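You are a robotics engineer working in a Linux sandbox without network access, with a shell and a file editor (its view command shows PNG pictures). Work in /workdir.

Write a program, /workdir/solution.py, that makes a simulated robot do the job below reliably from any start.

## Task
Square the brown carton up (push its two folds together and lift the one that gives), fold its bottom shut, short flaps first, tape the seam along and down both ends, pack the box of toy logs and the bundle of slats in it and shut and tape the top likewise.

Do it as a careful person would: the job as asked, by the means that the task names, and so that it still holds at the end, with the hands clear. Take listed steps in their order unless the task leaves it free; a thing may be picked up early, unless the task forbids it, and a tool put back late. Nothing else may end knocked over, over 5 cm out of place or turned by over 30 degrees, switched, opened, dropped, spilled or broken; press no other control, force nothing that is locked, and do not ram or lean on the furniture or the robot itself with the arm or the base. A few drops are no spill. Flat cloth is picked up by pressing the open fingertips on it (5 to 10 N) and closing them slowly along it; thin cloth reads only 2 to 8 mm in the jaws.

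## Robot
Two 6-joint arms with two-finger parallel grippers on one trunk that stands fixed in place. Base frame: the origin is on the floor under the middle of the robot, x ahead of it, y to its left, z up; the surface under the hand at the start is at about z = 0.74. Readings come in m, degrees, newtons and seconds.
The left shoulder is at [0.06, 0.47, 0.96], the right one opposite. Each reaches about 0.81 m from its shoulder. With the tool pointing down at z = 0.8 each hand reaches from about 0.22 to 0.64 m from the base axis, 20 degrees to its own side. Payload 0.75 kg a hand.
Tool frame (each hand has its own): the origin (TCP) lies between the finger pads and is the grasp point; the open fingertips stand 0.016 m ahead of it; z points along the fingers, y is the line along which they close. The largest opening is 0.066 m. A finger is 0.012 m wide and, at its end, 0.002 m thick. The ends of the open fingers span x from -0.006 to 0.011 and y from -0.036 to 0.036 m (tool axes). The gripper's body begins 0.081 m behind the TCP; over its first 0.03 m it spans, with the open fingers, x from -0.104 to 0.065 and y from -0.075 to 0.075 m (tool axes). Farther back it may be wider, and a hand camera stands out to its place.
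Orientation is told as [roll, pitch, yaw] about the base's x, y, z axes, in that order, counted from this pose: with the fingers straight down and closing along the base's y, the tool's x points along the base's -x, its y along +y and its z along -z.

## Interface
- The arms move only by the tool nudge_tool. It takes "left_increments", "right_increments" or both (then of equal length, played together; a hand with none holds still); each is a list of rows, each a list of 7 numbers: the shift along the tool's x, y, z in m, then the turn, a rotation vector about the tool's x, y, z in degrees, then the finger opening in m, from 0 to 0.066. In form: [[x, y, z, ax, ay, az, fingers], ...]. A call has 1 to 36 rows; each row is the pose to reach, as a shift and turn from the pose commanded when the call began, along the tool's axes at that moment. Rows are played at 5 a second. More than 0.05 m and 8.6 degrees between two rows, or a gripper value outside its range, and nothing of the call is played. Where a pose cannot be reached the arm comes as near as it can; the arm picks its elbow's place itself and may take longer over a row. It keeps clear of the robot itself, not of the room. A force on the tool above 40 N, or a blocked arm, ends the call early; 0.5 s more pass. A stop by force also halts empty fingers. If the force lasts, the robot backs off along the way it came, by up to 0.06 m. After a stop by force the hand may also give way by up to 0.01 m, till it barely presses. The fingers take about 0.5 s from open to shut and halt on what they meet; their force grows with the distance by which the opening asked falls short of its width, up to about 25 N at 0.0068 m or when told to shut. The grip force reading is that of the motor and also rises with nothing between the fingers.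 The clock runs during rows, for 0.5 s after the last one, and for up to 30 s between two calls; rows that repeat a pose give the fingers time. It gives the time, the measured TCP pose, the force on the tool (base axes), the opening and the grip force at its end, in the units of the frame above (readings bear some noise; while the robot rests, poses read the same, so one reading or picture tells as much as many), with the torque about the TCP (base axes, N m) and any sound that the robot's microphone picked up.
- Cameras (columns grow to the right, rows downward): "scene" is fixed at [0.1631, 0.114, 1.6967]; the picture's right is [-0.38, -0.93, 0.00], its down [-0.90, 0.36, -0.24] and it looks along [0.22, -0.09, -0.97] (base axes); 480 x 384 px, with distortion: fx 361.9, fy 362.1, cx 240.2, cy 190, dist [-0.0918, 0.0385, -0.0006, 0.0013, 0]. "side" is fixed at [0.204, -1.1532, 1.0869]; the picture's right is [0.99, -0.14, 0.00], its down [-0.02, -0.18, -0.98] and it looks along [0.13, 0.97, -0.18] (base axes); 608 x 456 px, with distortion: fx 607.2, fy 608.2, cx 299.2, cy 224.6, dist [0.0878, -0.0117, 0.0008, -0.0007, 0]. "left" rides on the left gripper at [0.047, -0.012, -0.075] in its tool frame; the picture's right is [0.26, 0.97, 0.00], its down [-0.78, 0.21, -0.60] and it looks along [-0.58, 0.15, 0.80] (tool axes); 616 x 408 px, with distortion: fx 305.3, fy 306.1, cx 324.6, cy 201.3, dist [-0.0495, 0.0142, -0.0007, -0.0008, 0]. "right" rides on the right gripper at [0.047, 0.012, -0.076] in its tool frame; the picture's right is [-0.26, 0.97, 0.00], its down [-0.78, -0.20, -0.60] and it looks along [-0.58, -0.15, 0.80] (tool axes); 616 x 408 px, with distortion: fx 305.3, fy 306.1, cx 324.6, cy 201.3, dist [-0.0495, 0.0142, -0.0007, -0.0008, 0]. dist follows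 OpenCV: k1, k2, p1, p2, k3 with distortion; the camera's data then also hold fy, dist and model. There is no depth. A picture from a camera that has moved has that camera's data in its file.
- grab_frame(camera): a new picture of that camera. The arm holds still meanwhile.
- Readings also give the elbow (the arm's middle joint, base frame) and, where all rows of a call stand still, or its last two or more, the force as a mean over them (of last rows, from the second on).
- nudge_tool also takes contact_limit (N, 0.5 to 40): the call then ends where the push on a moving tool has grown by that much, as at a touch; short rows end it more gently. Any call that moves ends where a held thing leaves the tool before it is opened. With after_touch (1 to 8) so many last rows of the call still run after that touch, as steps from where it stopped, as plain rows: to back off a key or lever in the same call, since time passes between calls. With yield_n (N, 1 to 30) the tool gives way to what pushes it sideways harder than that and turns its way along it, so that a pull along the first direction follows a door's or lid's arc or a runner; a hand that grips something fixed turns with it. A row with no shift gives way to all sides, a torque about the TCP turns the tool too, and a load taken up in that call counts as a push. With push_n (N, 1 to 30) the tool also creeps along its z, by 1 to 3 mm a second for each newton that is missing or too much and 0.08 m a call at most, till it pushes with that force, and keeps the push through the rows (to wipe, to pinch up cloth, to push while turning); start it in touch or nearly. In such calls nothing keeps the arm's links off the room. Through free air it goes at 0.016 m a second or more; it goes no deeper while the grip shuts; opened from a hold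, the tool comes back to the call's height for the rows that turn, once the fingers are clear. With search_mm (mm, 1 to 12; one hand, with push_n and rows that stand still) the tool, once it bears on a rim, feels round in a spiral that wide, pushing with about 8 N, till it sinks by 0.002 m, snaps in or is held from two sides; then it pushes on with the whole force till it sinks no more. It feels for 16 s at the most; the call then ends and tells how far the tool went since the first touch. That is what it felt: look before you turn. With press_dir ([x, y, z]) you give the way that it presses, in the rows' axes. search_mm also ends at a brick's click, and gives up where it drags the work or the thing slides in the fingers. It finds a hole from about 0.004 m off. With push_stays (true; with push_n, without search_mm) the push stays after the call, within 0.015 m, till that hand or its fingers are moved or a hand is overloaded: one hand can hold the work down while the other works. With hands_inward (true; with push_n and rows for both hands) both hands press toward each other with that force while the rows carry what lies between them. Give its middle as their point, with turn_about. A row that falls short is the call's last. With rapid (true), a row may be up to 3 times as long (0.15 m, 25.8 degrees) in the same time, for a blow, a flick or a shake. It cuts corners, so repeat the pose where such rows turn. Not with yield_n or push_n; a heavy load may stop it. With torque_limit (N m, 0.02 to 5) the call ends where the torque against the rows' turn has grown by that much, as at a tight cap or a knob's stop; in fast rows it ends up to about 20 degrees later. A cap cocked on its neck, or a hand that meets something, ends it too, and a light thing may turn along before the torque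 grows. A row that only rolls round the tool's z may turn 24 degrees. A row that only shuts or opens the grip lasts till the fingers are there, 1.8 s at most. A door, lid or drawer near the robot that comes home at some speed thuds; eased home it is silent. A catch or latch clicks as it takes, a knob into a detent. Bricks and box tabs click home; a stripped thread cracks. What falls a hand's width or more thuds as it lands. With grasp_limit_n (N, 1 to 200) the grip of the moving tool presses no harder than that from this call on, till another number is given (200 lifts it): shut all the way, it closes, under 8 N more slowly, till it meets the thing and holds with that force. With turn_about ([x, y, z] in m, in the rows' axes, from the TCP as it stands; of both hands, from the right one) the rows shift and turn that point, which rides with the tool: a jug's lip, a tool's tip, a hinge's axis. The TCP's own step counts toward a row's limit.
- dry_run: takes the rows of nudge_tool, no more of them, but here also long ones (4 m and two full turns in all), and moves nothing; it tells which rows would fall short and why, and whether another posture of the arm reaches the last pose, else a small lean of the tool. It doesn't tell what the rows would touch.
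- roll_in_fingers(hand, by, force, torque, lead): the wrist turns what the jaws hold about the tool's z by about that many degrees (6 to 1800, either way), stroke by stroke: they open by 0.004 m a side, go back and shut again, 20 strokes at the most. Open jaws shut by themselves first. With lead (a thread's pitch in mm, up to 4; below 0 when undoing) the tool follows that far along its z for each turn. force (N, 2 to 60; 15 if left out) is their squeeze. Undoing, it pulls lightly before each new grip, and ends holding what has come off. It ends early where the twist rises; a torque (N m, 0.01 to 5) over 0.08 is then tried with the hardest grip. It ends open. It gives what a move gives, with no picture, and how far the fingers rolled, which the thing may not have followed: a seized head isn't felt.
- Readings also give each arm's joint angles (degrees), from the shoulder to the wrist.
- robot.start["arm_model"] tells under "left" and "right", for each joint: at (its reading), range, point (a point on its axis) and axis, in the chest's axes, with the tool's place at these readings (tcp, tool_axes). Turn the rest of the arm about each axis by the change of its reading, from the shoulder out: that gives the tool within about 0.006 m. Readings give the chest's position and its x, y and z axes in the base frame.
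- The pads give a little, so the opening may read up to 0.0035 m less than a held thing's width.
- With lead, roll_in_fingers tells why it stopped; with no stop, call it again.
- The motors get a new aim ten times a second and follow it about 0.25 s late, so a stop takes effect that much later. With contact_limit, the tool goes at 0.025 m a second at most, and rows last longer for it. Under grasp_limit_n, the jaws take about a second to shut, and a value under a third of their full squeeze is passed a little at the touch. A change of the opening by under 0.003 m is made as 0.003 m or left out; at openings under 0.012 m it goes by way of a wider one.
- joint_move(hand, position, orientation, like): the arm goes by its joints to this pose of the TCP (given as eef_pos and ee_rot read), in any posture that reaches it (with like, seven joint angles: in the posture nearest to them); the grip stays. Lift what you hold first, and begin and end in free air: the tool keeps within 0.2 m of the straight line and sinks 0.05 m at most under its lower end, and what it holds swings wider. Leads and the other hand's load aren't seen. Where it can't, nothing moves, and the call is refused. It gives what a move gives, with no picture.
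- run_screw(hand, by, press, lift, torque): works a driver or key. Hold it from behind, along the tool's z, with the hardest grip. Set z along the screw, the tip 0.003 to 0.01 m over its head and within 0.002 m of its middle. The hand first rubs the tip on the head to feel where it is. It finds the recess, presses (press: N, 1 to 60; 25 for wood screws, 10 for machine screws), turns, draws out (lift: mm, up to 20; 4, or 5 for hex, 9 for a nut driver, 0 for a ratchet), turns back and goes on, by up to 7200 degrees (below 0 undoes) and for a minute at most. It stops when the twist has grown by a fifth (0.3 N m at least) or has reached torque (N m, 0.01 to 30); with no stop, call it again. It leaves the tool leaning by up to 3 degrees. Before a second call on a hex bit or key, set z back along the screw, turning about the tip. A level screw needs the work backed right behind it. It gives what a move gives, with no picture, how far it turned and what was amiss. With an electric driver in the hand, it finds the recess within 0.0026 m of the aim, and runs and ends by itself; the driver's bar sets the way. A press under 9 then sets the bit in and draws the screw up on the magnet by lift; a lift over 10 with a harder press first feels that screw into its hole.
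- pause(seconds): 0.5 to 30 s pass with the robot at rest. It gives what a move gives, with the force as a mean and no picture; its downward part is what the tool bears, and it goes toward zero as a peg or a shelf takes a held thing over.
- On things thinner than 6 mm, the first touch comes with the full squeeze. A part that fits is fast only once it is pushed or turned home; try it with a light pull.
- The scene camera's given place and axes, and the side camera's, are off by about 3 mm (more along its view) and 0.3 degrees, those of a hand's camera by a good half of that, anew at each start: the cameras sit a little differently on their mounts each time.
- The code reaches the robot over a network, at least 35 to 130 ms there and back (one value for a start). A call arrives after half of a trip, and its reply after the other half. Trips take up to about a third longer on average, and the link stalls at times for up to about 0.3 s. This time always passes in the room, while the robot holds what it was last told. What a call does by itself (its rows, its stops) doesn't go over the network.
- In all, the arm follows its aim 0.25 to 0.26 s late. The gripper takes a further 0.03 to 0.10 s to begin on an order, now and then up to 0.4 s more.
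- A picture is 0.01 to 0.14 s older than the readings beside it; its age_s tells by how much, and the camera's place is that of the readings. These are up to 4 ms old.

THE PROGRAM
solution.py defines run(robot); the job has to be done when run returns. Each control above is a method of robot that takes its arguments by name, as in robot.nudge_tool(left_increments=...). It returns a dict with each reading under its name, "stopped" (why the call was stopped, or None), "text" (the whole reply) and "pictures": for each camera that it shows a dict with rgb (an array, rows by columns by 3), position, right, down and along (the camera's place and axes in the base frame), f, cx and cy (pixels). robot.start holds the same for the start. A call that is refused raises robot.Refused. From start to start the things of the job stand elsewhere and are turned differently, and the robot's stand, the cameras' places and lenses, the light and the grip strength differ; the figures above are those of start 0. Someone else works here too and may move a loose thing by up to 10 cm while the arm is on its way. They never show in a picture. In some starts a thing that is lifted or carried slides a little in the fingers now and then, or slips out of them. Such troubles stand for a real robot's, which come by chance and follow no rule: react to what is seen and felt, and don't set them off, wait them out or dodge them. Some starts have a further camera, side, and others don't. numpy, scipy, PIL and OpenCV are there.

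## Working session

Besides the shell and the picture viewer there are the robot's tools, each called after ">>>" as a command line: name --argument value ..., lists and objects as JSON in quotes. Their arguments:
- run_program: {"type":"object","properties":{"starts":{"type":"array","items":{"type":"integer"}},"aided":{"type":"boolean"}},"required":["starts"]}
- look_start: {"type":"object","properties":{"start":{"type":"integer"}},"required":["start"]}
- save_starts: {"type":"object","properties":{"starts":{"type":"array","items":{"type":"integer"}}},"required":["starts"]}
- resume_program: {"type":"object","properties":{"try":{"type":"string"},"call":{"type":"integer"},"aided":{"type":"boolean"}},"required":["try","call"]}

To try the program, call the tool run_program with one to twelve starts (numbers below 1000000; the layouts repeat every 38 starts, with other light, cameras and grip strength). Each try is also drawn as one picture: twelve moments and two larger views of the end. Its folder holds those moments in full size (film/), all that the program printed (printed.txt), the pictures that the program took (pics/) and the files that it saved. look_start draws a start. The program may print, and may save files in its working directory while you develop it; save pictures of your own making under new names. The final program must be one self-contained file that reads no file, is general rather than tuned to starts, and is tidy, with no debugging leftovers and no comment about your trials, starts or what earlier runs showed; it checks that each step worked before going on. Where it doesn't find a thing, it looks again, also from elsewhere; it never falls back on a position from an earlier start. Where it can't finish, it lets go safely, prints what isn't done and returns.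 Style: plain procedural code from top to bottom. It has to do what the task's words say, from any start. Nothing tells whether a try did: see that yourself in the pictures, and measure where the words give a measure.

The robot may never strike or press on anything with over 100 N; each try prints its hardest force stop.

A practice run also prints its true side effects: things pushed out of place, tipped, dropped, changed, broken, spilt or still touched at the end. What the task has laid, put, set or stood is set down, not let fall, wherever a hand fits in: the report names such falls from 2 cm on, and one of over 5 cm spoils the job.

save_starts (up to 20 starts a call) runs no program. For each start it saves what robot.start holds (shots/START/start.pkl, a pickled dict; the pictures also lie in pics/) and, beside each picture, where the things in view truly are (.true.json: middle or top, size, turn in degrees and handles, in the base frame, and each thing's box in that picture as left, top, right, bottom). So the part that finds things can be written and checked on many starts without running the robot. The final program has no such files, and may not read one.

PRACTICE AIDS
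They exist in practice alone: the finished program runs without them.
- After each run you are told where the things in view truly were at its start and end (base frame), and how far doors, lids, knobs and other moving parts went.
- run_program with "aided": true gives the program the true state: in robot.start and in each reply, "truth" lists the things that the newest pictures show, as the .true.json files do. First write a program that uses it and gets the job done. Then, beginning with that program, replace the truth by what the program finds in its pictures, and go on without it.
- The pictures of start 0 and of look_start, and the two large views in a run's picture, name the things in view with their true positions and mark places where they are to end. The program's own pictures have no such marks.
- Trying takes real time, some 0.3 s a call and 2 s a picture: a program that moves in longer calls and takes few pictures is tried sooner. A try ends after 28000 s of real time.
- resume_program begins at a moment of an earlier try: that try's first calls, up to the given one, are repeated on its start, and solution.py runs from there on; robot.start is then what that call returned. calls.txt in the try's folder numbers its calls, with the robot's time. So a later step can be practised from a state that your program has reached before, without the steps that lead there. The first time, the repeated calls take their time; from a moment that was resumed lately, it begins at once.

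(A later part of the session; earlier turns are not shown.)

```bash
cd /workdir; sed -n 517,640p src/job.py; cat src/see.py
```

```text
def pack(name, floor):
    """Takes one of the goods from the table and sets it down in the carton, on what lies there that many mm high."""
    box = seek_carton(UPRIGHT)
    if seen_inside(survey(), box, name):
        S["packed"].append(name)
        S["things"].pop(name)
        return True
    if apart(box, S["packing"], 0.03, 12):
        return slide(box, S["packing"], UPRIGHT)
    rest = floor + SIZES[name][2] * 1000 - 14
    way_in = [from_end("left", box, along, 0, z, 0, 59, TIP_END) for along, z in
              ((110, 215), (30, 205), (-24, 140), (-24, rest + 25), (-24, rest))]
    S["things"]["carton"] = (spot(box, 0, 0, 82), turn(UP, box[1]), np.array([0.22, 0.15, 0.164]))
    S["things"]["flaps"] = (spot(box, 0, 0, 145), turn(UP, box[1]), np.array([0.21, 0.185, 0.035]))
    goods = {key: note_thing(key, seek(key, find_thing, key)) for key in SIZES if key not in S["packed"]}
    path = picking_path(name, goods[name], way_in)
    if path is None:
        return drag_goods(name, goods[name], way_in)
    jump("left", (*path[0], OPEN), *path, *way_in)
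    move(left=path[1])
    seen = find_thing([look("left"), look("scene")], name)
    if seen is None or apart(seen, goods[name], 0.015, 8):
        raise Unfinished(f"the {name} has been moved")
    path = picking_path(name, seen, way_in) or path
    move(left=between(path[1], path[2], 0.6), step=0.02)
    move(left=path[2], step=0.008)
    move(left=[(*path[2], 0.0)] * 4)
    width = S["width"]["left"]
    S["way_back"] = path[::-1][:3]
    if width < SIZES[name][2] - 0.005:
        raise Unfinished(f"the fingers have missed the {name}")
    move(left=[*path[3:], *way_in[:2]], step=0.02, swing=6)
    if not holds("left", width):
        raise Unfinished(f"the {name} has slipped")
    move(left=way_in[2:4], step=0.012, swing=3)
    move(left=shifted(way_in[-1], -UP * 0.003), step=0.006)
    S["way_back"], loose = None, min(width + 0.017, OPEN)
    move(left=[(*way_in[-1][:2], loose)] * 3 + [(*pose[:2], loose) for pose in way_in[-2::-1]], step=0.016, swing=4)


def get_bearings():
    """Calibrates arms and cameras and chooses the places for taping and packing, as near as the table's edge allows."""
    calibrate()
    note_casts(survey())
    far = ramp(table_front(survey()), 0.265, 0.3)
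    S.update(work=partway(*TAPING_PLACES, far), packing=partway(*PACKING_PLACES, far), gun=GUN_HANGING, gun_home=None, turned=False, strips=[])
    return True


def lift_clear(h):
    """Draws a hand back and up, as far as the arm allows."""
    p, axes = S["cmd"][h]
    back = (p - 0.015 * axes[:, 2] * [1, 1, 0] + 0.015 * UP, axes)
    for height, pull in ((1.06, 0), (1.06, 0.05), (1.0, 0.05), (1.0, 0.1), (0.95, 0.1)):
        up = shifted(back, UP * max(height - back[0][2], 0) + pull * unit((shoulder(h) - p) * [1, 1, 0]))
        if follow(h, S["goal"][h], [S["cmd"][h], back, up]) is not None:
            return move(**{h: [back, up]}, step=0.015)


def let_go():
    """After a trouble: puts back what the hands hold and takes them clear of the work."""
    for h in HANDS[::-1]:
        lift_clear(h)
    if S["load"]["right"] is not None and S["width"]["right"] > 0.01:
        lay_gun_down()
    if S["way_back"] and S["width"]["left"] > 0.01:
        jump("left", *S["way_back"])
        move(left=[*S["way_back"], *[(None, None, OPEN)] * 3, *S["way_back"][::-1]], step=0.012)
    S["load"]["right"] = S["way_back"] = None


def achieve(step, *args):
    """Repeats a step, which looks first and then acts, until it finds that there is nothing left to do."""
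    for _ in range(8):
        try:
            if step(*args):
                return True
        except (Unfinished, S["robot"].Refused) as trouble:
            print(f"Trouble: {trouble}")
            for _ in range(3):
                try:
                    let_go()
                    break
                except (Unfinished, S["robot"].Refused) as trouble:
                    print(f"Trouble while letting go: {trouble}")
    return False


STEPS = (("calibrating", get_bearings),
         ("squaring the carton up", square_up),
         ("shutting and taping its bottom", close_side, INVERTED),
         ("turning it over", turn_over),
         ("spreading its top flaps", splay_flaps),
         ("packing the toy logs", pack, LOGS, 8),
         ("packing the slats", pack, SLATS, 50),
         ("shutting and taping its top", close_side, UPRIGHT))


def run(robot):
    begin(robot)
    for k, (_, step, *args) in enumerate(STEPS):
        if not achieve(step, *args):
            print("Not done:", ", ".join(words for words, *_ in STEPS[k:]))
            return
    print("The carton is packed, shut and taped.")


LEAFLET_GUESS = np.array([0.68, -0.08, 0.87])
LEAFLET_AXES = np.array([-Y, unit([0.6, 0, 1]), unit([-1, 0, 0.6])]).T
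LEAFLET_VIEWS = ((-25, -25, 148, 76, 83, -26), (50, -30, 150, -100, 30, 15), (39, 7, 150, -18, -52, 71),
                 (46, 11, 61, -8, 82, 15))
LOOKOUTS = ({"left": (np.array([0.36, 0.27, 1.18]), aim(-85, 87), OPEN), "right": (np.array([0.46, -0.39, 1.15]), aim(105, 82), OPEN)},
            {"left": (np.array([0.42, 0.40, 1.12]), aim(-75, 84), OPEN), "right": (np.array([0.38, -0.55, 1.12]), aim(85, 88), OPEN)},
            {"left": (np.array([0.3, 0.14, 1.15]), aim(-25, 85), OPEN), "right": (np.array([0.28, -0.28, 1.18]), aim(10, 88), OPEN)})
ERROR_SPREAD = np.array(([1, 0.25, 0.3, 3, 1, 1.7] + [0.0017] * 3 + [0.17] * 3) * 2
                        + [0.003, 0.003, 0.005] + [0.3] * 3 + [0.1, 0.3, 0.3])


def arm_corners(h):
    """Points round the hand and round the forearm."""
    limbs = links(h, S["joints"][h] + S["offset"][h])[1]
    ends = shoulder(h) + np.cumsum([UPPER_ARM * limbs[0], FOREARM * limbs[1]], axis=0)
    return hand_points([S["at"][h]]), (ends[:, None] + 0.06 * np.vstack([np.eye(3), -np.eye(3)])).reshape(-1, 3)


def look(camera):
    """A new picture, freed of distortion, with the readings that its camera's place depends on."""
    picture = S["robot"].grab_frame(camera=camera)["pictures"][camera]
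    lens = np.array([[picture["f"], 0, picture["cx"]], [0, picture["fy"], picture["cy"]], [0, 0, 1]])
    view = dict(camera=camera, lens=lens, rgb=cv2.undistort(picture["rgb"], lens, np.array(picture["dist"], float)),
                told=(np.array(picture["position"]), np.array([picture[k] for k in ("right", "down", "along")]).T),
                arm=(S["read"].get(camera), S["joints"].get(camera)),
                robot=[corners for h in HANDS if h != camera for corners in arm_corners(h)])
    view["place"] = camera_place(view, S["offset"].get(camera), S["mount"][camera])
    return view


def camera_place(view, offset, mount):
    position, axes = view["told"]
    if view["camera"] in HANDS:
        read, joints = view["arm"]
        tool = true_pose(view["camera"], read, joints, offset)
        error = tool[1] @ read[1].T
        position, axes = tool[0] + error @ (position - read[0]), error @ axes
    return position + axes @ mount[:3], axes @ Rot.from_rotvec(mount[3:], degrees=True).as_matrix()


def project(view, points):
    d = (points - view["place"][0]) @ view["place"][1]
    return d[..., :2] / np.maximum(d[..., 2:], 0.005) * np.diag(view["lens"])[:2] + view["lens"][:2, 2]


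def rectify(view, image, points):
    """What a picture shows at a grid of points."""
    return cv2.remap(image, project(view, points).astype(np.float32), None, cv2.INTER_LINEAR)


def leaflet_features(view):
    """Features of the print, found in a frontal view: their rays in the camera's axes, and their descriptors."""
    def on_leaflet(cells):
        return LEAFLET_GUESS + (cells - [400, 300]) * [0.001, -0.001] @ LEAFLET_AXES[:, :2].T
    grey = cv2.cvtColor(view["rgb"], cv2.COLOR_RGB2GRAY)
    frontal = rectify(view, grey, on_leaflet(np.dstack(np.meshgrid(np.arange(800), np.arange(600)))))
    keys, descriptors = cv2.SIFT_create(contrastThreshold=0.03).detectAndCompute(frontal, None)
    cells = np.array([key.pt for key in keys]).reshape(-1, 2)
    rays = (on_leaflet(cells) - view["place"][0]) @ view["place"][1]
    return cells, rays / rays[:, 2:], descriptors


def shared_features(a, b):
    """The rays of the features that two views have in common, or None."""
    if min(len(a[0]), len(b[0])) < 20:
        return None
    pairs = np.array([(m.queryIdx, m.trainIdx) for m, n in cv2.BFMatcher().knnMatch(a[2], b[2], k=2)
                      if m.distance < 0.75 * n.distance])
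    if len(pairs) < 20:
        return None
    good = cv2.findHomography(a[0][pairs[:, 0]], b[0][pairs[:, 1]], cv2.RANSAC, 2.0)[1].ravel() > 0
    return (a[1][pairs[good, 0]], b[1][pairs[good, 1]]) if good.sum() >= 20 else None


def fit_errors(views):
    """Finds the joints' offsets and the cameras' mounting errors that make all views of the leaflet agree."""
    features = [leaflet_features(view) for view in views]
    shared = {(i, j): shared_features(features[i], features[j]) for i in range(len(views)) for j in range(i)}
    shared = {pair: rays for pair, rays in shared.items() if rays}
    if not shared:
        return False

    def unpack(x):
        e = x * ERROR_SPREAD
        normal = unit(LEAFLET_AXES @ [e[31], e[32], 1])
        return (dict(left=e[:6], right=e[12:18]), dict(left=e[6:12], right=e[18:24], scene=e[24:30]),
                (normal, normal @ LEAFLET_GUESS + e[30]))

    def misfits(x):
        offset, mount, (normal, distance) = unpack(x)
        places = [camera_place(view, offset.get(view["camera"]), mount[view["camera"]]) for view in views]
        out = []
        for pair, rays in shared.items():
            spots, blur = [], 0
            for k, ray in zip(pair, rays):
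                ray = ray @ places[k][1].T
                depth = ((distance - normal @ places[k][0]) / (ray @ normal))[:, None]
                spots.append(places[k][0] + depth * ray)
                blur = blur + (depth / views[k]["lens"][0, 0]) ** 2
            out.append(((spots[0] - spots[1]) @ LEAFLET_AXES[:, :2] / np.sqrt(blur)).ravel())
        return np.concatenate(out)

    x = np.zeros(len(ERROR_SPREAD))
    for tolerance in (100, 30, 10, 3, 1, 0.5, 0.5, 0.5):
        misfit = misfits(x)
        slopes = np.array([misfits(x + step) - misfit for step in np.eye(len(x)) * 1e-4]).T / 1e-4
        weighted = slopes.T / (1 + (misfit / tolerance) ** 2) / (4 * tolerance) ** 2
        x -= np.linalg.solve(weighted @ slopes + np.eye(len(x)), weighted @ misfit + x)
    offset, S["mount"], (normal, distance) = unpack(x)
    S["_cal"] = (np.median(np.abs(misfit)), {k: len(r[0]) for k, r in shared.items()}, x)
    for h in HANDS:
        set_offsets(h, offset[h])
    spots = []
    for (k, _), (rays, _) in shared.items():
        position, axes = camera_place(views[k], offset.get(views[k]["camera"]), S["mount"][views[k]["camera"]])
        rays = rays @ axes.T
        spots += list(position + rays * ((distance - normal @ position) / (rays @ normal))[:, None])
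    across = unit(np.cross(UP, normal))
    axes = np.array([across, np.cross(normal, across), normal]).T
    middle = axes @ np.percentile(spots @ axes, [0.5, 99.5], axis=0).mean(axis=0)
    S["things"]["leaflet"] = (middle - 0.05 * normal, axes, np.array([0.44, 0.33, 0.1]))
    used = [views[k]["camera"] for k in set(np.ravel(list(shared)))]
    return min(map(used.count, HANDS)) >= 3 and np.median(np.abs(misfit)) < 0.6


def calibrate():
    """Looks at the leaflet from several postures to learn how far the readings are off."""
    views = []
    for h in HANDS:
        move(**{h: (np.array([0.36, -0.42 * SIDE[h], 1.12]), aim(0, 80))}, step=0.04, swing=8)
    for nod in (0, 6):
        views.append(look("scene"))
        for h in HANDS:
            for q in LEAFLET_VIEWS:
                if swing_to(h, np.add(q, [0, 0, 0, 0, nod, 0.0])):
                    views.append(look(h))
            jump(h, LOOKOUTS[0][h])
        if fit_errors(views):
            return
    raise Unfinished("the cameras don't show the leaflet well enough to calibrate the arms")


def survey(lookout=LOOKOUTS[0]):
    """Pictures from all cameras, with the hands clear of the work."""
    for h in HANDS:
        if gap(S["cmd"][h], lookout[h])[0] > 0.002:
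            jump(h, lookout[h])
        if gap(S["cmd"][h], S["at"][h])[0] > 0.007:
            swing_to(h, S["goal"][h])
    S["views"] = S["views"] or [look(camera) for camera in CAMERAS]
    return S["views"]
```

```bash
cd /workdir; cat src/find.py
```

```text
TABLE = 0.74
TABLE_CELLS = np.dstack([*np.meshgrid(np.linspace(0.15, 0.8, 131), np.linspace(-0.62, 0.38, 201), indexing="ij"),
                         np.full((131, 201), TABLE)])
MATERIALS = ("card", "red", "green")
LOGS, SLATS, GUN = "box of toy logs", "bundle of slats", "tape gun"
SIZES = {LOGS: (0.125, 0.052, 0.042), SLATS: (0.15, 0.032, 0.03)}
INVERTED, UPRIGHT = 162, 92
FLAP_ANGLES = ((0, 0, 0), (-16, -16, 0), (0, 0, 55), (50, 50, 87), (90, 90, 90))
Carton = namedtuple("Carton", "point heading wall flaps parts")


def ramp(x, low, high):
    return np.clip((x - low) / (high - low), 0, 1)


def tints(rgb):
    """How warm, how green and how bright each pixel is."""
    smooth = cv2.GaussianBlur(rgb.astype(np.float32), (0, 0), 0.6)
    r, g, b = np.moveaxis(np.log(smooth + 4), -1, 0)
    return r - b, g - (r + b) / 2, smooth.max(axis=-1)


def note_casts(views):
    """Learns from the blue table how each camera tinges its pictures."""
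    for view in views:
        warm, green, bright = (rectify(view, image, TABLE_CELLS[34:80, 20:160]) for image in tints(view["rgb"]))
        plain = (bright > 0.35 * np.percentile(bright, 95)) & (np.abs(green) < 0.12)
        plain &= warm < np.percentile(warm[plain], 20) + 0.1
        S["cast"][view["camera"]] = np.median(warm[plain]), np.median(green[plain])


def materials(view):
    """How much each pixel looks like the table and like each of the materials, from 0 to 1."""
    if "materials" not in view:
        warm, green, bright = tints(view["rgb"])
        warm, green = warm - S["cast"][view["camera"]][0], green - S["cast"][view["camera"]][1]
        view["materials"] = dict(table=ramp(warm, 0.28, 0.1) * ramp(np.abs(green), 0.16, 0.08) * ramp(bright, 25, 45),
                                 card=ramp(warm, 0.4, 0.62) * ramp(green, -0.1, -0.02) * ramp(bright, 18, 30),
                                 red=ramp(warm, 0.35, 0.6) * ramp(green, -0.06, -0.16) * ramp(bright, 14, 24),
                                 green=ramp(warm, 0.6, 0.4) * ramp(green, 0.12, 0.24) * ramp(bright, 14, 24))
        for corners in view["robot"]:
            cv2.fillConvexPoly(view["materials"]["table"], cv2.convexHull(project(view, corners).astype(np.int32)), 0)
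    return view["materials"]


def evidence(view, material):
    """How much each pixel speaks for or against a part of that material covering it; the rarer red counts for more."""
    if material not in view:
        shares = materials(view)
        others = sum(shares[name] for name in MATERIALS if name != material)
        votes = 1.15 * shares[material] - 0.85 * shares["table"] - 0.35 * np.minimum(others, 1) - 0.15
        view[material] = votes * (2.5 if material == "red" else 1)
    return view[material]


def block(xs, ys, zs):
    return np.array([(x, y, z) for x in xs for y in ys for z in zs]) / 1000


def drum(x, y, radius, zs):
    return np.array([(x, y, z) + radius * level(angle) for angle in range(0, 360, 18) for z in zs]) / 1000


def placed(parts, point, axes):
    return [(material, point + corners @ axes.T) for material, corners in parts]


def on_table(parts, x, y, heading):
    return placed(parts, np.array([x, y, TABLE]), turn(UP, heading))


# A thing is a list of convex parts (material, corners), given in its own axes.
GUN_PARTS = [("red", block((-61, 66), (-12, 10), (-17, 17))), ("card", drum(132, 24, 55, (-24, 24))),
             ("red", drum(132, 24, 37, (23, 25))),
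             ("card", np.array([(x, y, z) for x, y in ((180, 51), (240, -29)) for z in (-24, 24)]) / 1000)]
PARTS = {LOGS: [("green", block((-62.5, 62.5), (-26, 26), (0, 42)))],
         SLATS: [(material, block(xs, (-16, 16), (0, 30)))
                 for material, xs in (("red", (-75, -25)), ("card", (-25, 25)), ("red", (25, 75)))],
         GUN: placed(GUN_PARTS, UP * 0.029, np.eye(3))}


def tube_parts(wall):
    """The carton on its side, its short walls risen to that angle."""
    cos, sin, _ = level(wall)
    half, lean, height = 105 + 3 * sin, 140 * cos, 8 + 138 * sin
    ring = [(half, 2), (half - lean, height), (-half - lean, height), (-half, 2)]
    return [("card", np.array([(x, y, z) for x, z in (ring[k - 1], ring[k]) for y in (-115.5, 115.5)]) / 1000)
            for k in range(4)]


def carton_parts(top, wall, front, back, ends):
    """The carton on end, its walls that high, its upper flaps turned in by these angles."""
    short = 73 * level(wall)
    ring = [108 * X + short, -108 * X + short, -108 * X - short, 108 * X - short]
    parts = [np.array(ring) + 4 * UP] if top == UPRIGHT else []
    for a, b, angle in zip(ring, ring[1:] + ring[:1], (front, ends, back, ends)):
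        flap = 71 * (level(angle)[0] * UP + level(angle)[1] * unit(np.cross(UP, b - a)))
        parts += [np.array([a, b, a + top * UP, b + top * UP]), np.array([a, b, a + flap, b + flap]) + top * UP]
    return [("card", corners / 1000) for corners in parts]


def silhouette(view, parts):
    """The materials that the parts would show, numbered from 1, in a window of the picture; and that window."""
    pixels = [project(view, corners) for _, corners in parts]
    size = np.array(view["rgb"].shape[1::-1])
    low = np.clip(np.concatenate(pixels).min(axis=0) - 12, 0, size - 1).astype(int)
    high = np.clip(np.concatenate(pixels).max(axis=0) + 12, low + 1, size).astype(int)
    picture = np.zeros((high - low)[::-1], np.uint8)
    for k in np.argsort([-np.linalg.norm(corners.mean(axis=0) - view["place"][0]) for _, corners in parts]):
        hull = cv2.convexHull(((pixels[k] - low) * 16).astype(np.int32))
        cv2.fillConvexPoly(picture, hull, 1 + MATERIALS.index(parts[k][0]), shift=4)
    return picture, np.s_[low[1]:high[1], low[0]:high[0]]


def search(views, parts, headings, near=None):
    """The few places on the table (x, y, heading), near a point if one is given, where all of the parts get most votes."""
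    rng, planes, probes, best = np.random.default_rng(0), {}, [], []
    for material, corners in parts:
        points = rng.dirichlet(np.full(len(corners), 2 / len(corners)), 60 // len(parts)) @ corners
        probes.append([(point[:2], (material, round(point[2] / 0.02) * 0.02)) for point in points])
    for material, z in {key for part in probes for _, key in part}:
        planes[material, z] = sum(rectify(view, evidence(view, material), TABLE_CELLS + UP * z) for view in views)
    too_far = near is not None and np.linalg.norm(TABLE_CELLS - near, axis=-1) > 0.125
    for heading in headings:
        to_cells = turn(UP, heading)[:2, :2] / 0.005
        votes = [np.mean([np.roll(planes[key], -np.round(to_cells @ xy).astype(int), (0, 1)) for xy, key in part], axis=0)
                 for part in probes]
        votes = np.mean(votes, axis=0) + np.min(votes, axis=0) - 100 * too_far
        best.append((votes.max(), *TABLE_CELLS.reshape(-1, 3)[votes.argmax(), :2], heading))
    return [row[1:] for row in sorted(best, reverse=True)[:5]]


def match(views, parts):
    """How much the pictures speak for the parts being there."""
    total = 0
    for view in views:
        picture, window = silhouette(view, parts)
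        total += sum(evidence(view, material)[window][picture == 1 + MATERIALS.index(material)].sum() for material in dict(parts))
    return total


def fit(views, build, starts, steps, spread):
    """The values for which the parts that build makes of them match the pictures best, sought from the best starts."""
    def cost(x, start):
        return 20 * np.sum((x * steps / spread) ** 2) - match(views, build(*(start + x * steps)))
    results, steps = [], np.array(steps, float)
    for start in sorted(np.array(starts, float), key=lambda start: cost(0, start))[:3]:
        x = np.zeros(len(start))
        for size in (1, -0.4):
            simplex = x + np.vstack([0 * x, size * np.eye(len(x))])
            x = minimize(cost, x, (start,), "Nelder-Mead", options=dict(initial_simplex=simplex, xatol=0.04, fatol=20)).x
        results.append((cost(x, start), start + x * steps))
    return min(results, key=lambda result: result[0])[1]


def borne_out(views, parts):
    """Whether one camera at least shows the parts in their colours, with no bare table on them and no more of them beside."""
    rows = []
    for view in views:
        picture, window = silhouette(view, parts)
        shares = {name: share[window] for name, share in materials(view).items()}
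        own = min(shares[name][picture == 1 + MATERIALS.index(name)].sum() / (np.sum(picture == 1 + MATERIALS.index(name)) + 20)
                  for name in dict(parts))
        rim = (cv2.dilate(picture, np.ones((15, 15))) > 0) & (cv2.dilate(picture, np.ones((7, 7))) == 0)
        rows.append([(picture > 0).sum(), own, shares["table"][picture > 0].sum(), rim.sum(), shares[parts[0][0]][rim].sum()])
    area, own, bare, rim, beside = np.transpose(rows)
    S["_agree"] = np.array(rows)
    return own.max() > 0.6 and bare.sum() < 0.1 * area.sum() and beside.sum() < 0.2 * rim.sum()


def locate(views, parts, headings, last=None):
    """Where on the table (x, y, heading) a thing of known shape is most likely to be, near its last place if that is given."""
    starts = search(views, parts, headings, last and last[0]) + ([(*last[0][:2], last[1])] if last else [])
    return fit(views, lambda *place: on_table(parts, *place), starts, [0.008, 0.008, 5], np.inf)


def find_thing(views, name):
    """The middle of one of the goods or of the gun's handle and its heading, or None."""
    for last in [S["places"][name], None] if name in S["places"] else [None]:
        x, y, heading = locate(views, PARTS[name], range(-90, 270 if name == GUN else 90, 10), last)
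        if borne_out(views, on_table(PARTS[name], x, y, heading)):
            return np.array([x, y, TABLE + (0.029 if name == GUN else SIZES[name][2] / 2)]), heading


def find_carton(views, top=None):
    """The carton as it lies on its side or, given the height of its walls, as it stands; or None."""
    def parts(*form):
        return carton_parts(top, *form) if top else tube_parts(*form)

    def build(x, y, heading, *form):
        return on_table(parts(*form), x, y, heading)
    forms = [(88, *angles) for angles in FLAP_ANGLES] if top else [(2,), (30,), (60,), (85,)]
    steps, spread = ([0.01, 0.01, 5, 6, 8, 8, 8], [1, 1, 360, 6, 4, 4, 4]) if top else ([0.01, 0.01, 5, 8], [1, 1, 360, 20])
    headings = range(40, 220 if top else 141, 10)
    values = fit(views, build, [(*place, *form) for form in forms for place in search(views, parts(*form), headings)], steps, spread)
    if top:
        values = fit(views, build, [(*values[:3], *form) for form in forms], steps, spread)
    if borne_out(views, build(*values)):
        return Carton(np.array([*values[:2], TABLE]), values[2], values[3], values[4:], parts(*values[3:]))


def seek(what, find, *args):
    """Looks for a thing from the usual posture and, if need be, from others."""
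    for lookout in LOOKOUTS:
        found = find(survey(lookout), *args)
        if found is not None:
            return found
    raise Unfinished(f"the {what} isn't to be seen as it should be")


def seek_carton(top=None):
    S["carton"] = seek("carton", find_carton, top)
    return S["carton"]


def note_thing(name, found):
    """Keeps the place of a thing and boxes round it, for the hands to stay clear of."""
    point, axes = found[0], turn(UP, found[1])
    S["places"][name] = found
    if name == GUN:
        S["things"]["gun handle"] = (point + axes @ [0.094, -0.01, -0.005], axes, np.array([0.307, 0.07, 0.048]))
        S["things"]["tape roll"] = (point + axes @ [0.128, 0.025, 0], axes, np.array([0.09, 0.106, 0.058]))
    else:
        S["things"][name] = (point, axes, np.array(SIZES[name]))
    return found


def table_front(views):
    """Where the table begins, ahead of the robot."""
    blue = np.median([rectify(view, materials(view)["table"], TABLE_CELLS[:50, 20:160]) for view in views], axis=0).mean(axis=1)
    rise = np.convolve(np.pad(blue, 4, "edge"), np.repeat([1, 0, -1], [4, 1, 4]), "valid")
    return TABLE_CELLS[rise.argmax(), 0, 0]


def seen_inside(views, box, name):
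    """Whether the colour of one of the goods shows through the mouth of the carton."""
    material, areas = PARTS[name][0][0], []
    mouth = on_table([(material, block((-92, 92), (-58, 58), (UPRIGHT + 60,)))], *box[0][:2], box[1])
    for view in views:
        picture, window = silhouette(view, mouth)
        pixel = np.linalg.norm(view["place"][0] - box[0] - UP * 0.05) / view["lens"][0, 0]
        areas.append(materials(view)[material][window][picture > 0].sum() * pixel ** 2)
    S["_agree"] = np.array(areas)
    return max(areas) > 0.025 ** 2


def tape_contrast(view, lid, places):
    """How much warmer the line of the seam looks than the card beside it, at these (along, height) places."""
    points = np.array([[spot(lid, along, across, height) for across in (-44, -38, -32, -14, -7, 0, 7, 14, 32, 38, 44)]
                       for along, height in places])
    near, middle, far = (np.median(part, axis=1) for part in np.split(rectify(view, tints(view["rgb"])[0], points), [3, 8], axis=1))
    return np.median([middle - near, middle - far, 0 * middle], axis=0)
```

```bash
cd /workdir; cat src/dev.py; cat exp/q1.py; cat exp/q2.py; cat exp/m0.py; cat tools/build.py; cat tools/env.py; cat tools/edit.py
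```

```text
import json as _js, pickle as _pk, base64 as _b64, copy as _copy, traceback as _tb, time as _time
np.set_printoptions(precision=4, suppress=True, linewidth=200)
_LOG = []
_OUT = open('log.txt', 'w')
def print(*a, end='\n'):
    if isinstance(S.get('robot'), _Proxy): S['robot']._flush()
    _w(*a)
def _w(*a):
    _OUT.write(' '.join(map(str, a)) + '\n'); _OUT.flush()
say = print
TRUTH = {}
def mm(v): return np.round(np.asarray(v) * 1000).astype(int)
class _Proxy:
    def __init__(s, robot, n0):
        s._r = robot; s._n = n0; s.start = robot.start; s.Refused = robot.Refused; s._pend = None; s._last = None
        s._truth(robot.start)
    def _truth(s, r):
        if 'truth' in r:
            TRUTH['_new'] = sorted(set([t['name'] for t in r['truth']] + (TRUTH.get('_new', []) if s._last == 'grab_frame' else [])))
            for t in r['truth']: TRUTH[t['name']] = t
    def _snap(s):
        if _LOG: _LOG[-1]['S'] = _copy.deepcopy({k: (None if k == 'views' else v) for k, v in S.items() if k != 'robot' and not k.startswith('_')}); _LOG[-1]['S'].pop('carton', 0)
    def _flush(s):
        if s._pend is None: return
        n, name, kw, r = s._pend; s._pend = None
        o = f"#{n} t{r['time_s']:.0f}"
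        for h in HANDS:
            if h + '_increments' in kw or kw.get('hand') == h or name == 'pause':
                p = S['at'][h][0]
                o += f" | {h[0]} {mm(p)} e{mm(p-S['cmd'][h][0])} a{gap(S['at'][h],S['cmd'][h])[1]:.1f} F{np.round(r[h+'_ft_force']).astype(int)} w{r[h+'_gripper_width']*1000:.1f}"
        known = ('time_s', 'left_', 'right_', 'chest', 'left joints', 'right joints', 'stops so far')
        ex = [l for l in r['text'].split('\n') if not l.startswith(known)]
        _w(o.replace('  ', ' ').replace('[ ', '['), *ex)
    def __getattr__(s, name):
        def f(**kw):
            s._snap(); s._flush()
            s._n += 1
            try: r = getattr(s._r, name)(**kw)
            except s.Refused as e:
                _w(f'#{s._n} REFUSED {name} {e}'); raise
            s._truth(r); s._last = name
            for c, pc in r.get('pictures', {}).items():
                cv2.imwrite(f'p{s._n:04d}_{c}.png', pc['rgb'][..., ::-1], [cv2.IMWRITE_PNG_COMPRESSION, 1])
                _js.dump({k: (np.asarray(v).tolist()) for k, v in pc.items() if k != 'rgb'}, open(f'p{s._n:04d}_{c}.json', 'w'))
            _LOG.append(dict(n=s._n, name=name, kw=kw, reply={k: v for k, v in r.items() if k not in ('pictures',)}))
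            if 'time_s' in r: s._pend = (s._n, name, kw, r)
            return r
        return f
_run = run
def experiment(robot): _run(robot)
def run(robot):
    px = _Proxy(robot, _RESUME[0] if _RESUME else 0)
    try:
        if _RESUME:
            S.update(_pk.loads(_b64.b64decode(_RESUME[1]))); S['robot'] = px
        experiment(px)
    except Exception:
        px._flush(); _w(_tb.format_exc())
    finally:
        px._snap(); px._flush()
        _pk.dump(_LOG, open('log.pkl', 'wb'))
def ang():
    o=''
    for n in sorted(TRUTH['_new'],key=lambda n:n.split()[-2:][::-1]):
        if n.endswith('flap') or n.endswith('left wall'): o+=' '+''.join(w[0] for w in n.split()[2:4])+'=%.0f'%TRUTH[n]['now']
    return o
def tr(tag=''):
    if not TRUTH: return say(tag)
    o=tag+ang()
    for k,v in ((' lt=-0',''),(' rt=-0',''),(' lt=0',''),(' rt=0',''),(' ft=0',''),(' bt=0',''),(' ft=-0',''),(' bt=-0',''),(' lb=90',''),(' rb=90',''),(' fb=90',''),(' bb=90','')): o=o.replace(k,v)
    c=true_carton()
    if c: o+=f" | C{mm(c[0])} y{c[1]:.0f}"
    say(o+others())
def true_carton():
    N=TRUTH.get('_new',[]); g=lambda n,k='centre':np.array(TRUTH[n][k],float)
    if 'brown carton' in N and 'brown carton back wall' in N:
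        c=(g('brown carton')+g('brown carton back wall'))/2
        ax=[g(n,'axis') for n in N if n.endswith('flap') and ('front' in n or 'back' in n)]
        if ax: return c,heading_of(ax[0])%180
    if 'brown carton left wall' in N and 'brown carton right wall' in N:
        a,b=g('brown carton left wall'),g('brown carton right wall'); return (a+b)/2,heading_of(a-b)%180
_WAS={}
def others():
    o=''
    for n in ('box of toy logs','bundle of slats','red tape gun','carton leaflet'):
        if n in TRUTH:
            t=TRUTH[n]; v=np.array([*mm(t['centre']),t['yaw'],t['tilt']]).astype(int)
            if n not in _WAS or np.abs(v-_WAS[n]).max()>3: o+=f' {n.split()[-1]}{v}'; _WAS[n]=v
    return o
def _ag():
    A=S.get('_agree'); return ' '.join('%d/%d/%d'%(100*r[1],100*r[2]/max(r[0],1),100*r[4]/max(r[3],1)) for r in A)
_look=look
def look(camera):
    S['mount'].setdefault(camera,np.zeros(6)); v=_look(camera); v['n']=S['robot']._n; return v
def _pics(views): return 'pics %d-%d'%(views[0]['n'],views[-1]['n'])
_find_carton=find_carton
def find_carton(views,top=None):
    t0=_time.process_time(); c=_find_carton(views,top); o=f"  FIND carton{top or 0} {_pics(views)} [{_ag()}] {_time.process_time()-t0:.1f}s -> "
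    if c is None: o+='None'
    else:
        o+=f"{mm(c[0][:2])} y{c[1]:.0f} w{c.wall:.0f} f{np.round(c.flaps).astype(int)}"
        if TRUTH:
            t=true_carton() if top else (np.array(TRUTH['brown carton']['centre']),TRUTH['brown carton']['yaw'])
            if t: o+=f" err{mm(c[0]-t[0])[:2]} {wrap(c[1]-t[1],180):.1f}"
    tr(o+' ||'); return c
_find_thing=find_thing
def find_thing(views,name):
    c=_find_thing(views,name); o=f"  FIND {name.split()[-1]} {_pics(views)} [{_ag()}] -> "
    if c is None: o+='None'
    else:
        o+=f"{mm(c[0][:2])} y{c[1]:.0f}"
        t=TRUTH.get('red tape gun' if name==GUN else name)
        if t: o+=f" err{mm(c[0]-(t['handles'][0] if name==GUN else t['centre']))[:2]} {wrap(c[1]-t['yaw'],180):.1f}"
    say(o+others()); return c
_seen_inside=seen_inside
def seen_inside(views,box,name):
    r=_seen_inside(views,box,name); say(f"  INSIDE {name.split()[-1]} {_pics(views)} {np.round(np.sqrt(S['_agree'])*1000)} {r}"); return r
_note_grip=note_grip
def note_grip():
    _note_grip(); g,Rg=S['gun']; E=Rot.from_matrix(Rg@GUN_HANGING[1].T).as_rotvec(degrees=True); o=f"  GRIP pic {S['robot']._n} {mm(g)} {np.round(E,1)}"
    if 'red tape gun' in TRUTH.get('_new',[]):
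        t=TRUTH['red tape gun']; p,Rt=S['at']['right']; R=Rt@Rg.T; hp=np.array(t['handles'][0])
        d=R.T@(np.array(t['centre'])-hp); pry=heading_of(d)-10.8; piv=np.degrees(np.arctan2(d[2],d[0])); G=R@turn(UP,pry)@turn(Y,-piv)
        o+=f" true: pry {pry:.1f} piv {piv:.1f} roller err {mm(R.T@(p+R@(ROLLER-g)-hp-G@ROLLER))}"
    tr(o)
_get_bearings=get_bearings
def _logged(f):
    def g(*a):
        say('==',f.__name__,*[x for x in a if isinstance(x,(int,str))]); r=f(*a)
        if f is _get_bearings: say('cal %.2f'%S['_cal'][0],len(S['_cal'][1]),'work',mm(S['work'][0]),*(np.round(S['offset'][h],1) for h in HANDS))
        return r
    return g
STEPS=tuple((w,_logged(f),*a) for w,f,*a in STEPS)
def _sub(name):
    f=globals()[name]
    def g(*a,**k):
        say('--',name); return f(*a,**k)
    globals()[name]=g
for _n in 'drag_flat open_tube carry slide fold_short_flaps fold_long_flaps hold_flaps take_gun tape_seam lay_gun_down drag_goods let_go'.split(): _sub(_n)
CLOSEUPS=False
_roll_tape=roll_tape
def roll_tape(lid,*rows,**k):
    r=_roll_tape(lid,*rows,**k); R=S['at']['right'][1]@S['gun'][1].T; p=S['at']['right'][0]+R@(ROLLER-S['gun'][0])-lid[0]
    h=S['heard']; o=roller(true_lid(UPRIGHT if S['turned'] else INVERTED) or lid) if TAPEPICS else 'read %s'%mm([p@level(lid[1]),p@level(lid[1]-90),p[2]])
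    say('>>',*np.round(rows[-1]).astype(int),'|',h,'|',o); return r
TAPEPICS=False
_lay=lay_gun_down
def lay_gun_down():
    _lay()
    if CLOSEUPS: closeups()
def closeups():
    top=UPRIGHT if S['turned'] else INVERTED
    box=find_carton(survey(),top)
    if box is None: return
    lid=raised(box,TABLE+top/1000)
    for h in HANDS:
        for row in ((215,0,10,66,62),(200,0,10,66,72),(190,0,20,66,80),(180,0,20,66,86)):
            p=from_end(h,lid,*row); path=[shifted(p,UP*0.08),p]
            if reaches(h,path,2) and clearance(hand_points(path),'carton')>-0.03:
                try:
                    jump(h,*path); move(**{h:p}); look(h); say(f"  CLOSEUP {top} {h} {S['robot']._n}"); move(**{h:path[0]})
                except Unfinished as e: say('closeup',e)
                break
def roller(lid,cam='scene'):
    """true roller position in the lid's axes"""
    cam and look(cam); t=TRUTH['red tape gun']; hp=np.array(t['handles'][0]); R=S['at']['right'][1]@S['gun'][1].T
    d=R.T@(np.array(t['centre'])-hp); pry=heading_of(d)-10.8; piv=np.degrees(np.arctan2(d[2],d[0]))
    G=R@turn(UP,pry)@turn(Y,-piv); c,yaw=lid; f=lambda p:mm([(p-c)@level(yaw),(p-c)@level(yaw-90),(p-c)[2]])
    lean=np.degrees(np.arctan2(-G[:,0]@level(yaw),-G[2,0]))
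    return f"roller {f(hp+G@ROLLER)} read {f(S['at']['right'][0]+R@(ROLLER-S['gun'][0]))} lean {lean:.0f} pry {pry:.0f} piv {piv:.0f}"
def true_lid(top):
    c=true_carton(); return (np.array([c[0][0],c[0][1],TABLE+top/1000+0.002]),c[1]) if c else None
def stepper(lid,top):
    def go(*rows,pic=True,step=0.005):
        S['heard']=''; move(right=[gun_pose(lid,*r) for r in rows],step=step,swing=3); h=S['heard']; o=''
        if pic:
            look('scene'); t=true_lid(top); o=roller(t or lid,None)+(' L%s'%mm((t[0]-lid[0])@turn(UP,lid[1]))[:2] if t else '')
        say('>>',*np.round(rows[-1]).astype(int),'|',h,'|',o); return h
    return go
def rd(lid):
    R=S['at']['right'][1]@S['gun'][1].T; p=S['at']['right'][0]+R@(ROLLER-S['gun'][0])-lid[0]; return p@level(lid[1])*1000
def spin_true(head):
    N=TRUTH['_new']; out=[]
    for n in (' right wall',' back wall',' left wall'):
        if 'brown carton'+n in N:
            v=np.array(TRUTH['brown carton'+n]['axis']); out.append((n[1],int(np.degrees(np.arctan2(v@level(head-90),v[2]))),TRUTH['brown carton'+n]['now']))
    return out
def over(box,t,gap,h,push,roll,skew,lift=None,opening=OPEN):
    start, goal = raised(box, TABLE + 0.111), raised(S["packing"], TABLE + 0.054)
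    point,heading=partway(start,goal,t); b=(point,heading-6*np.sin(np.pi*t))
    if lift: b=raised(b,lift)
    F=level(b[1])*SIDE[h]*push
    if h=='left':
        axes=aim(min(b[1]-180,-80),np.interp(b[0][2]-TABLE,[0.06,0.11],[38,30]),np.interp(t,[0,1],roll))
        return (*at(spot(b,112+gap),axes,TIP_END,0.0),F)
    spin,dip=np.interp(t,[0,1],(182,-2)),np.interp(t,[0,1],(-40,40))
    axes=turn(level(b[1]),spin-180)@turn(UP,skew)@turn(level(b[1]),180)@aim(b[1],dip)
    return (*at(spot(b,-109-gap-5.5*abs(np.sin(np.radians(dip)))),axes,TIP_END,opening),F)
def experiment(robot):
    begin(robot)
    for w,f,*a in STEPS[:3]:
        if not achieve(f,*a): return
    for name,gap_,push,roll,sk,op in (('push+roll',-2,13,(-30,150),1,OPEN),('push',-2,13,(45,45),1,OPEN),('push44',-2,13,(45,45),1,.044),('roll',-12,0,(-30,150),0,OPEN),('base',-12,0,(45,45),0,OPEN)):
        box=seek_carton(INVERTED)
        if apart(box,S['work'],0.03,10): slide(box,S['work'],INVERTED); box=seek_carton(INVERTED)
        skew=sk*0.7*(box.wall-90); say('VARIANT',name,'skew',skew)
        P=lambda h,t,g,p,lift=None:over(box,t,g,h,p,roll,skew,lift,op)
        L=TABLE+0.195
        get_ready(lambda h:[shifted(P(h,0,25,0),UP*0.14),P(h,0,25,0)]+[P(h,t,0,0,L) for t in np.linspace(0,1,13)])
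        both(lambda h:P(h,0,25,0),step=0.02)
        both(lambda h:[P(h,0,1,0),P(h,0,gap_,push)],step=0.005)
        for ts in (np.arange(0,7),np.arange(7,13),np.arange(11,-1,-1)):
            both(lambda h:[P(h,t/12,gap_,push,L) for t in ts],step=0.012,swing=5)
            look('scene'); tr(f'SPIN want {184*ts[-1]/12:.0f} true {spin_true(125)}')
        both(lambda h:[P(h,0,gap_,push),P(h,0,1,0),P(h,0,25,0)],step=0.006)
        both(lambda h:shifted(P(h,0,25,0),UP*0.16),step=0.025)
def feel_table(flat):
    found = {}
    for height in np.arange(0.009, -0.008, -0.002):
        before = {h: where(h, TIP_BACK)[2] for h in HANDS if h not in found}
        if not before: break
        poses = {h: folding_pose(h, flat, 2, gap=13) for h in before}
        move(**{h: shifted(p, UP * (TABLE + height - (p[0] + p[1] @ TIP_BACK)[2])) for h, p in poses.items()})
        say('   feel %.0f'%(height*1000),*['%.1f'%(where(h,TIP_BACK)[2]*1000-740) for h in HANDS])
        found.update({h: where(h, TIP_BACK)[2] - TABLE for h in before if before[h] - where(h, TIP_BACK)[2] < 0.0009})
    return found
def experiment(robot):
    begin(robot); get_bearings()
    tube=seek_carton()
    for name in PARTS: note_thing(name, seek(name, find_thing, name))
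    if not can_square(tube,0):
        drag_flat(tube,better_place(tube)); tube=seek_carton()
    for dz in (0,-2,2,-4,4,6):
        flat=(tube[0],tube[1])
        def fold(*states):
            both(lambda h: [shifted(folding_pose(h, flat, *state), UP * rise[h]) for state in states], step=0.005)
            a,b=where("left", TIP_FRONT),where("right", TIP_FRONT)
            return '%.1f(z%.1f,%.1f)'%(np.linalg.norm(a-b)*1000,a[2]*1000-740,b[2]*1000-740)
        get_ready(lambda h: squaring_path(h, flat, 2))
        both(lambda h: shifted(folding_pose(h, flat, 2, gap=13), UP * (0.012-0.005*(h=='right'))),step=0.02)
        rise=feel_table(flat); rise['right']+=dz/1000
        o=[fold((2,0,0,13),(2,0,0,6)),fold((2,0,0,-3)),fold((2,12)),fold((20,16))]
        look('scene'); tr(f'TRY dz {dz} rise {np.round(np.array([rise["left"],rise["right"]])*1000,1)} '+' '.join(o))
        fold((10,6),(2,0,0,4),(2,0,0,13))
        both(lambda h: shifted(folding_pose(h, flat, 2, gap=13), UP * 0.1))
        tube=seek_carton()
CLOSEUPS=True
import sys,pickle,base64,glob,os
# build.py exp.py [try call]
src=''.join(open(f).read() for f in open('src/parts').read().split())
res='None'
if len(sys.argv)>2:
    d=glob.glob(f'runs/{int(sys.argv[2]):03d}_*')[0] if sys.argv[2].isdigit() else 'runs/'+sys.argv[2]
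    L=pickle.load(open(d+'/log.pkl','rb'))
    n=int(sys.argv[3]) if len(sys.argv)>3 else L[-1]['n']
    e=[x for x in L if x['n']==n][0]
    res=repr((n,base64.b64encode(pickle.dumps(e['S'])).decode()))
    open('.resume','w').write(os.path.basename(d)[:3])
    print('resume',os.path.basename(d),n)
open('solution.py','w').write(src+f'_RESUME={res}\n'+open('src/dev.py').read()+open(sys.argv[1]).read())
compile(open('solution.py').read(),'solution.py','exec')
import sys,pickle,os,numpy as np
sys.path.insert(0,'/workdir/tools')
from lay import layout
np.set_printoptions(precision=3,suppress=True,linewidth=200)
G=globals()
exec(''.join(open('/workdir/'+f).read() for f in open('/workdir/src/parts').read().split()))
class R0: start=pickle.load(open('/workdir/shots/2/start.pkl','rb'))
def setup(n):
    begin(R0); T={**layout(2),'red tape gun':layout(8)['red tape gun'],**layout(n)}
    if os.path.exists('/workdir/tools/extra.pkl'): T.update(pickle.load(open('/workdir/tools/extra.pkl','rb')).get(n,{}))
    t=T['carton leaflet']; ax=turn(UP,t['yaw']+90)@LEAFLET_AXES
    S['things']['leaflet']=(np.array(t['centre'])+ax[:,2]*-0.02,ax,np.array([.44,.33,.1]))
    for name in SIZES: note_thing(name,(np.array(T[name]['centre']),T[name]['yaw']))
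    note_thing(GUN,(np.array(T['red tape gun']['handles'][0]),T['red tape gun']['yaw']))
    S['work']=(np.array([0.362,-0.138,TABLE]),134); S['gun']=GUN_HANGING
    t=T['brown carton']; return T,(np.array([*t['centre'][:2],0.74]),t['yaw']%180)
def mm(v): return np.round(np.asarray(v)*1000).astype(int)
def near(points):
    d={n:(np.abs((points-c)@a)-s/2).max(1).min() for n,(c,a,s) in S['things'].items()}; k=min(d,key=d.get); return '%s%d'%(k[-5:],d[k]*1000)
def room(h,path):
    q=posture(h,path,-1)
    if q is None: return 'X'
    w=follow(h,q,path); m=np.minimum(w-JOINT_LOW,JOINT_HIGH-w).min(0); P=[forward(h,x) for x in w]; pts=hand_points(P)
    return 'q%d:%d v%d span%d deck%d'%(m.argmin()+1,m.min(),np.abs(np.diff(w,axis=0)).max(),606-1000*max(np.linalg.norm(p-HAND*R[:,2]-shoulder(h)) for p,R in P),np.maximum(pts[:,0]-0.175,pts[:,2]-0.83).min()*1000)
def sub(path,pairs):
    s=open(path).read()
    for a,b in pairs:
        assert s.count(a)==1,(path,a[:60],s.count(a))
        s=s.replace(a,b)
    open(path,'w').write(s)
def between_(path,a,b,new):
    s=open(path).read(); assert s.count(a)==1,a; i=s.index(a); j=s.index(b,i); open(path,'w').write(s[:i]+new+s[j:])
```

```bash
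cd /workdir; ls runs | tail -45 | tr '\n' ' '; echo; grep -h -E "^(==|--|Trouble|  FIND carton)" runs/08[89]_start32/log.txt | cut -c1-200 | head -60; cat tools/r6.py; cat tools/sum.py
```

```text
067_start9 068_start0 069_start0 070_start0 071_start0 072_start0 073_start0 074_start0 075_start0 076_start0 077_start5 078_start5 079_start5 080_start32 081_start2 081_start32 082_start2 083_start2 084_start2 085_start2 086_start32 087_start32 088_start32 089_start0 089_start10 089_start15 089_start18 089_start20 089_start28 089_start32 089_start33 089_start4 089_start5 089_start7 089_start9 090_start5 091_start2 092_start2 093_start2 094_start2 095_start0 095_start5 096_start10 096_start20 096_start4 
  FIND carton0 pics 27-29 [95/0/1 94/0/1 81/0/0] 0.4s -> [486 -82] y88 w0 f[] err[ 0 -4] -0.2 || bb=0 rb=-0 | C[ 484 -148  746] y88 logs[397 136 761 109   0] slats[575 123 755 -20   0] gun[ 563 -412  
-- open_tube
  FIND carton0 pics 54-56 [94/1/0 91/1/2 84/0/7] 0.4s -> [ 485 -128] y87 w85 f[] err[-2 -3] 0.0 || bb=0 rb=-0 | C[ 486 -132  814] y87
== get_bearings
== square_up
  FIND carton162 pics 24-26 [80/16/49 56/27/46 89/4/17] 2.3s -> None || bb=0 rb=-0 | C[ 484 -148  746] y88 logs[397 136 761 109   0] slats[575 123 755 -20   0] gun[ 563 -412  769   -1    0]
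  FIND carton0 pics 24-26 [94/0/1 93/0/2 91/0/0] 0.4s -> [485 -81] y88 w1 f[] err[-1 -3] -0.4 || bb=0 rb=-0 | C[ 484 -148  746] y88
-- open_tube
== square_up
  FIND carton162 pics 43-45 [99/0/40 93/0/35 91/0/42] 1.5s -> None || bb=0 rb=-0 | C[ 486 -132  814] y87 leaflet[844 -60 873 -89   0]
  FIND carton0 pics 43-45 [94/1/0 91/2/3 88/0/6] 0.3s -> [ 485 -127] y88 w85 f[] err[-2 -3] 0.5 || bb=0 rb=-0 | C[ 486 -132  814] y87
-- carry
== square_up
  FIND carton162 pics 60-62 [84/3/0 93/1/3 95/1/6] 1.6s -> [ 393 -147] y135 w81 f[2 0 2] err[-3 -1] 0.3 || bb=0 fb=0 lb=0 rb=-0 ft=1 | C[ 396 -146  856] y135
== close_side 162
  FIND carton162 pics 60-62 [84/3/0 93/1/3 95/1/6] 1.6s -> [ 393 -147] y135 w81 f[2 0 2] err[-3 -1] 0.3 || bb=0 fb=0 lb=0 rb=-0 ft=1 | C[ 396 -146  856] y135
-- fold_short_flaps
-- fold_long_flaps
Trouble: stopped in row 5 (right hand): the force on the tool passed its limit at 42 N (the readings are from after the stop); the commanded pose is now the measured one
-- let_go
== close_side 162
  FIND carton162 pics 80-82 [90/1/0 81/1/2 89/0/11] 1.5s -> [ 359 -172] y112 w90 f[48 47 84] err[-5 -3] 0.5 || bb=38 fb=39 lb=86 rb=86 bt=1 | C[ 364 -169  854] y111
-- slide
-- carry
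Trouble: the right hand can't reach [ 0.413 -0.308  1.006] and go on from there
-- let_go
== close_side 162
  FIND carton162 pics 90-92 [90/1/0 81/1/1 89/0/10] 1.3s -> [ 359 -171] y112 w90 f[47 47 85] err[-5 -2] 0.7 || bb=38 fb=39 lb=86 rb=86 bt=1 | C[ 364 -169  854] y111
-- slide
-- carry
Trouble: the right hand can't reach [ 0.414 -0.307  1.006] and go on from there
-- let_go
== close_side 162
  FIND carton162 pics 100-102 [90/1/0 81/1/2 89/0/11] 1.6s -> [ 359 -173] y112 w90 f[47 48 85] err[-5 -4] 0.5 || bb=38 fb=39 lb=86 rb=86 bt=1 | C[ 364 -169  854] y111
-- slide
-- carry
Trouble: the right hand can't reach [ 0.414 -0.309  1.006] and go on from there
-- let_go
== close_side 162
  FIND carton162 pics 110-112 [90/1/0 81/1/2 89/0/10] 1.6s -> [ 359 -172] y112 w90 f[48 46 84] err[-5 -3] 0.5 || bb=38 fb=39 lb=86 rb=86 bt=1 | C[ 364 -169  854] y111
-- slide
-- carry
Trouble: the right hand can't reach [ 0.413 -0.308  1.006] and go on from there
-- let_go
== close_side 162
  FIND carton162 pics 120-122 [90/1/0 81/1/1 89/0/10] 1.7s -> [ 360 -172] y112 w90 f[47 46 84] err[-4 -3] 0.5 || bb=38 fb=39 lb=86 rb=86 bt=1 | C[ 364 -169  854] y111
-- slide
-- carry
Trouble: the right hand can't reach [ 0.414 -0.309  1.006] and go on from there
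-- let_go
== close_side 162
  FIND carton162 pics 130-132 [90/1/0 82/1/1 89/0/10] 1.7s -> [ 359 -172] y112 w90 f[49 47 85] err[-5 -3] 0.6 || bb=38 fb=39 lb=86 rb=86 bt=1 | C[ 364 -169  854] y111
-- slide
-- carry
Trouble: the right hand can't reach [ 0.414 -0.308  1.006] and go on from there
-- let_go
== close_side 162
  FIND carton162 pics 140-142 [90/1/0 81/1/2 89/0/10] 1.7s -> [ 359 -172] y112 w90 f[47 46 84] err[-5 -3] 0.5 || bb=38 fb=39 lb=86 rb=86 bt=1 | C[ 364 -169  854] y111
-- slide
-- carry
from env import *
setup(2)
def lpose(box,roll,gap,hd,dip):
    return at(spot(box,112+gap),aim(hd,dip,roll),TIP_END,0.0)
for name,box in (('goal',raised(PACKING_PLACES[0],TABLE+0.054)),('start',raised(TAPING_PLACES[0],TABLE+0.111)),('slide',raised(TAPING_PLACES[0],TABLE+0.06))):
  for hd in (-80,-70):
    print(name,hd)
    for roll in (-45,-30,0,30,45,90,120,135,150,165,180):
        o=[]
        for dip in (30,38,44,50):
            p=lpose(box,roll,0,hd,dip); pts=p[0]+HAND_POINTS[6:]@p[1].T; q=(pts-box[0])@turn(UP,box[1]); z=pts[:,2]-TABLE
            o.append('%d: low%3d wall%3d deck%3d'%(dip,z.min()*1000,np.max([q[:,0]-0.111,z-0.162,abs(q[:,1])-0.075],0).min()*1000,np.maximum(pts[:,0]-0.175,pts[:,2]-0.845).min()*1000))
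        print('  %4d'%roll,*o,sep=' | ')
import sys,glob,re
for d in sorted(glob.glob(f'/workdir/runs/{int(sys.argv[1]):03d}_*'),key=lambda d:int(d.split('start')[1])):
    L=open(d+'/log.txt').read().split('\n'); st=''.join(dict(get_bearings='B',square_up='S',close_side='C',turn_over='T',splay_flaps='F',pack='P')[l.split()[1]] for l in L if l.startswith('=='))
    t=[m[1] for l in L for m in [re.match(r'#\d+ t(\d+)',l)] if m][-1]
    print(d.split('_')[-1],st,f't{t}',*[l[:22] for l in L if l.startswith('cal')][:1],' '.join(l[3:] for l in L if l.startswith(('-- drag','-- slide','-- hold'))),'DONE' if any(l.startswith('The carton') for l in L) else 'FAIL')
    step=''
    for l in L:
        if l.startswith('--') and 'let_go' not in l or l.startswith('=='): step=l
        if l.startswith(('Trouble','Not')) or 'REFUSED' in l or re.match(r'\w*Error',l): print('     ',step[3:],':',l[:170])
```

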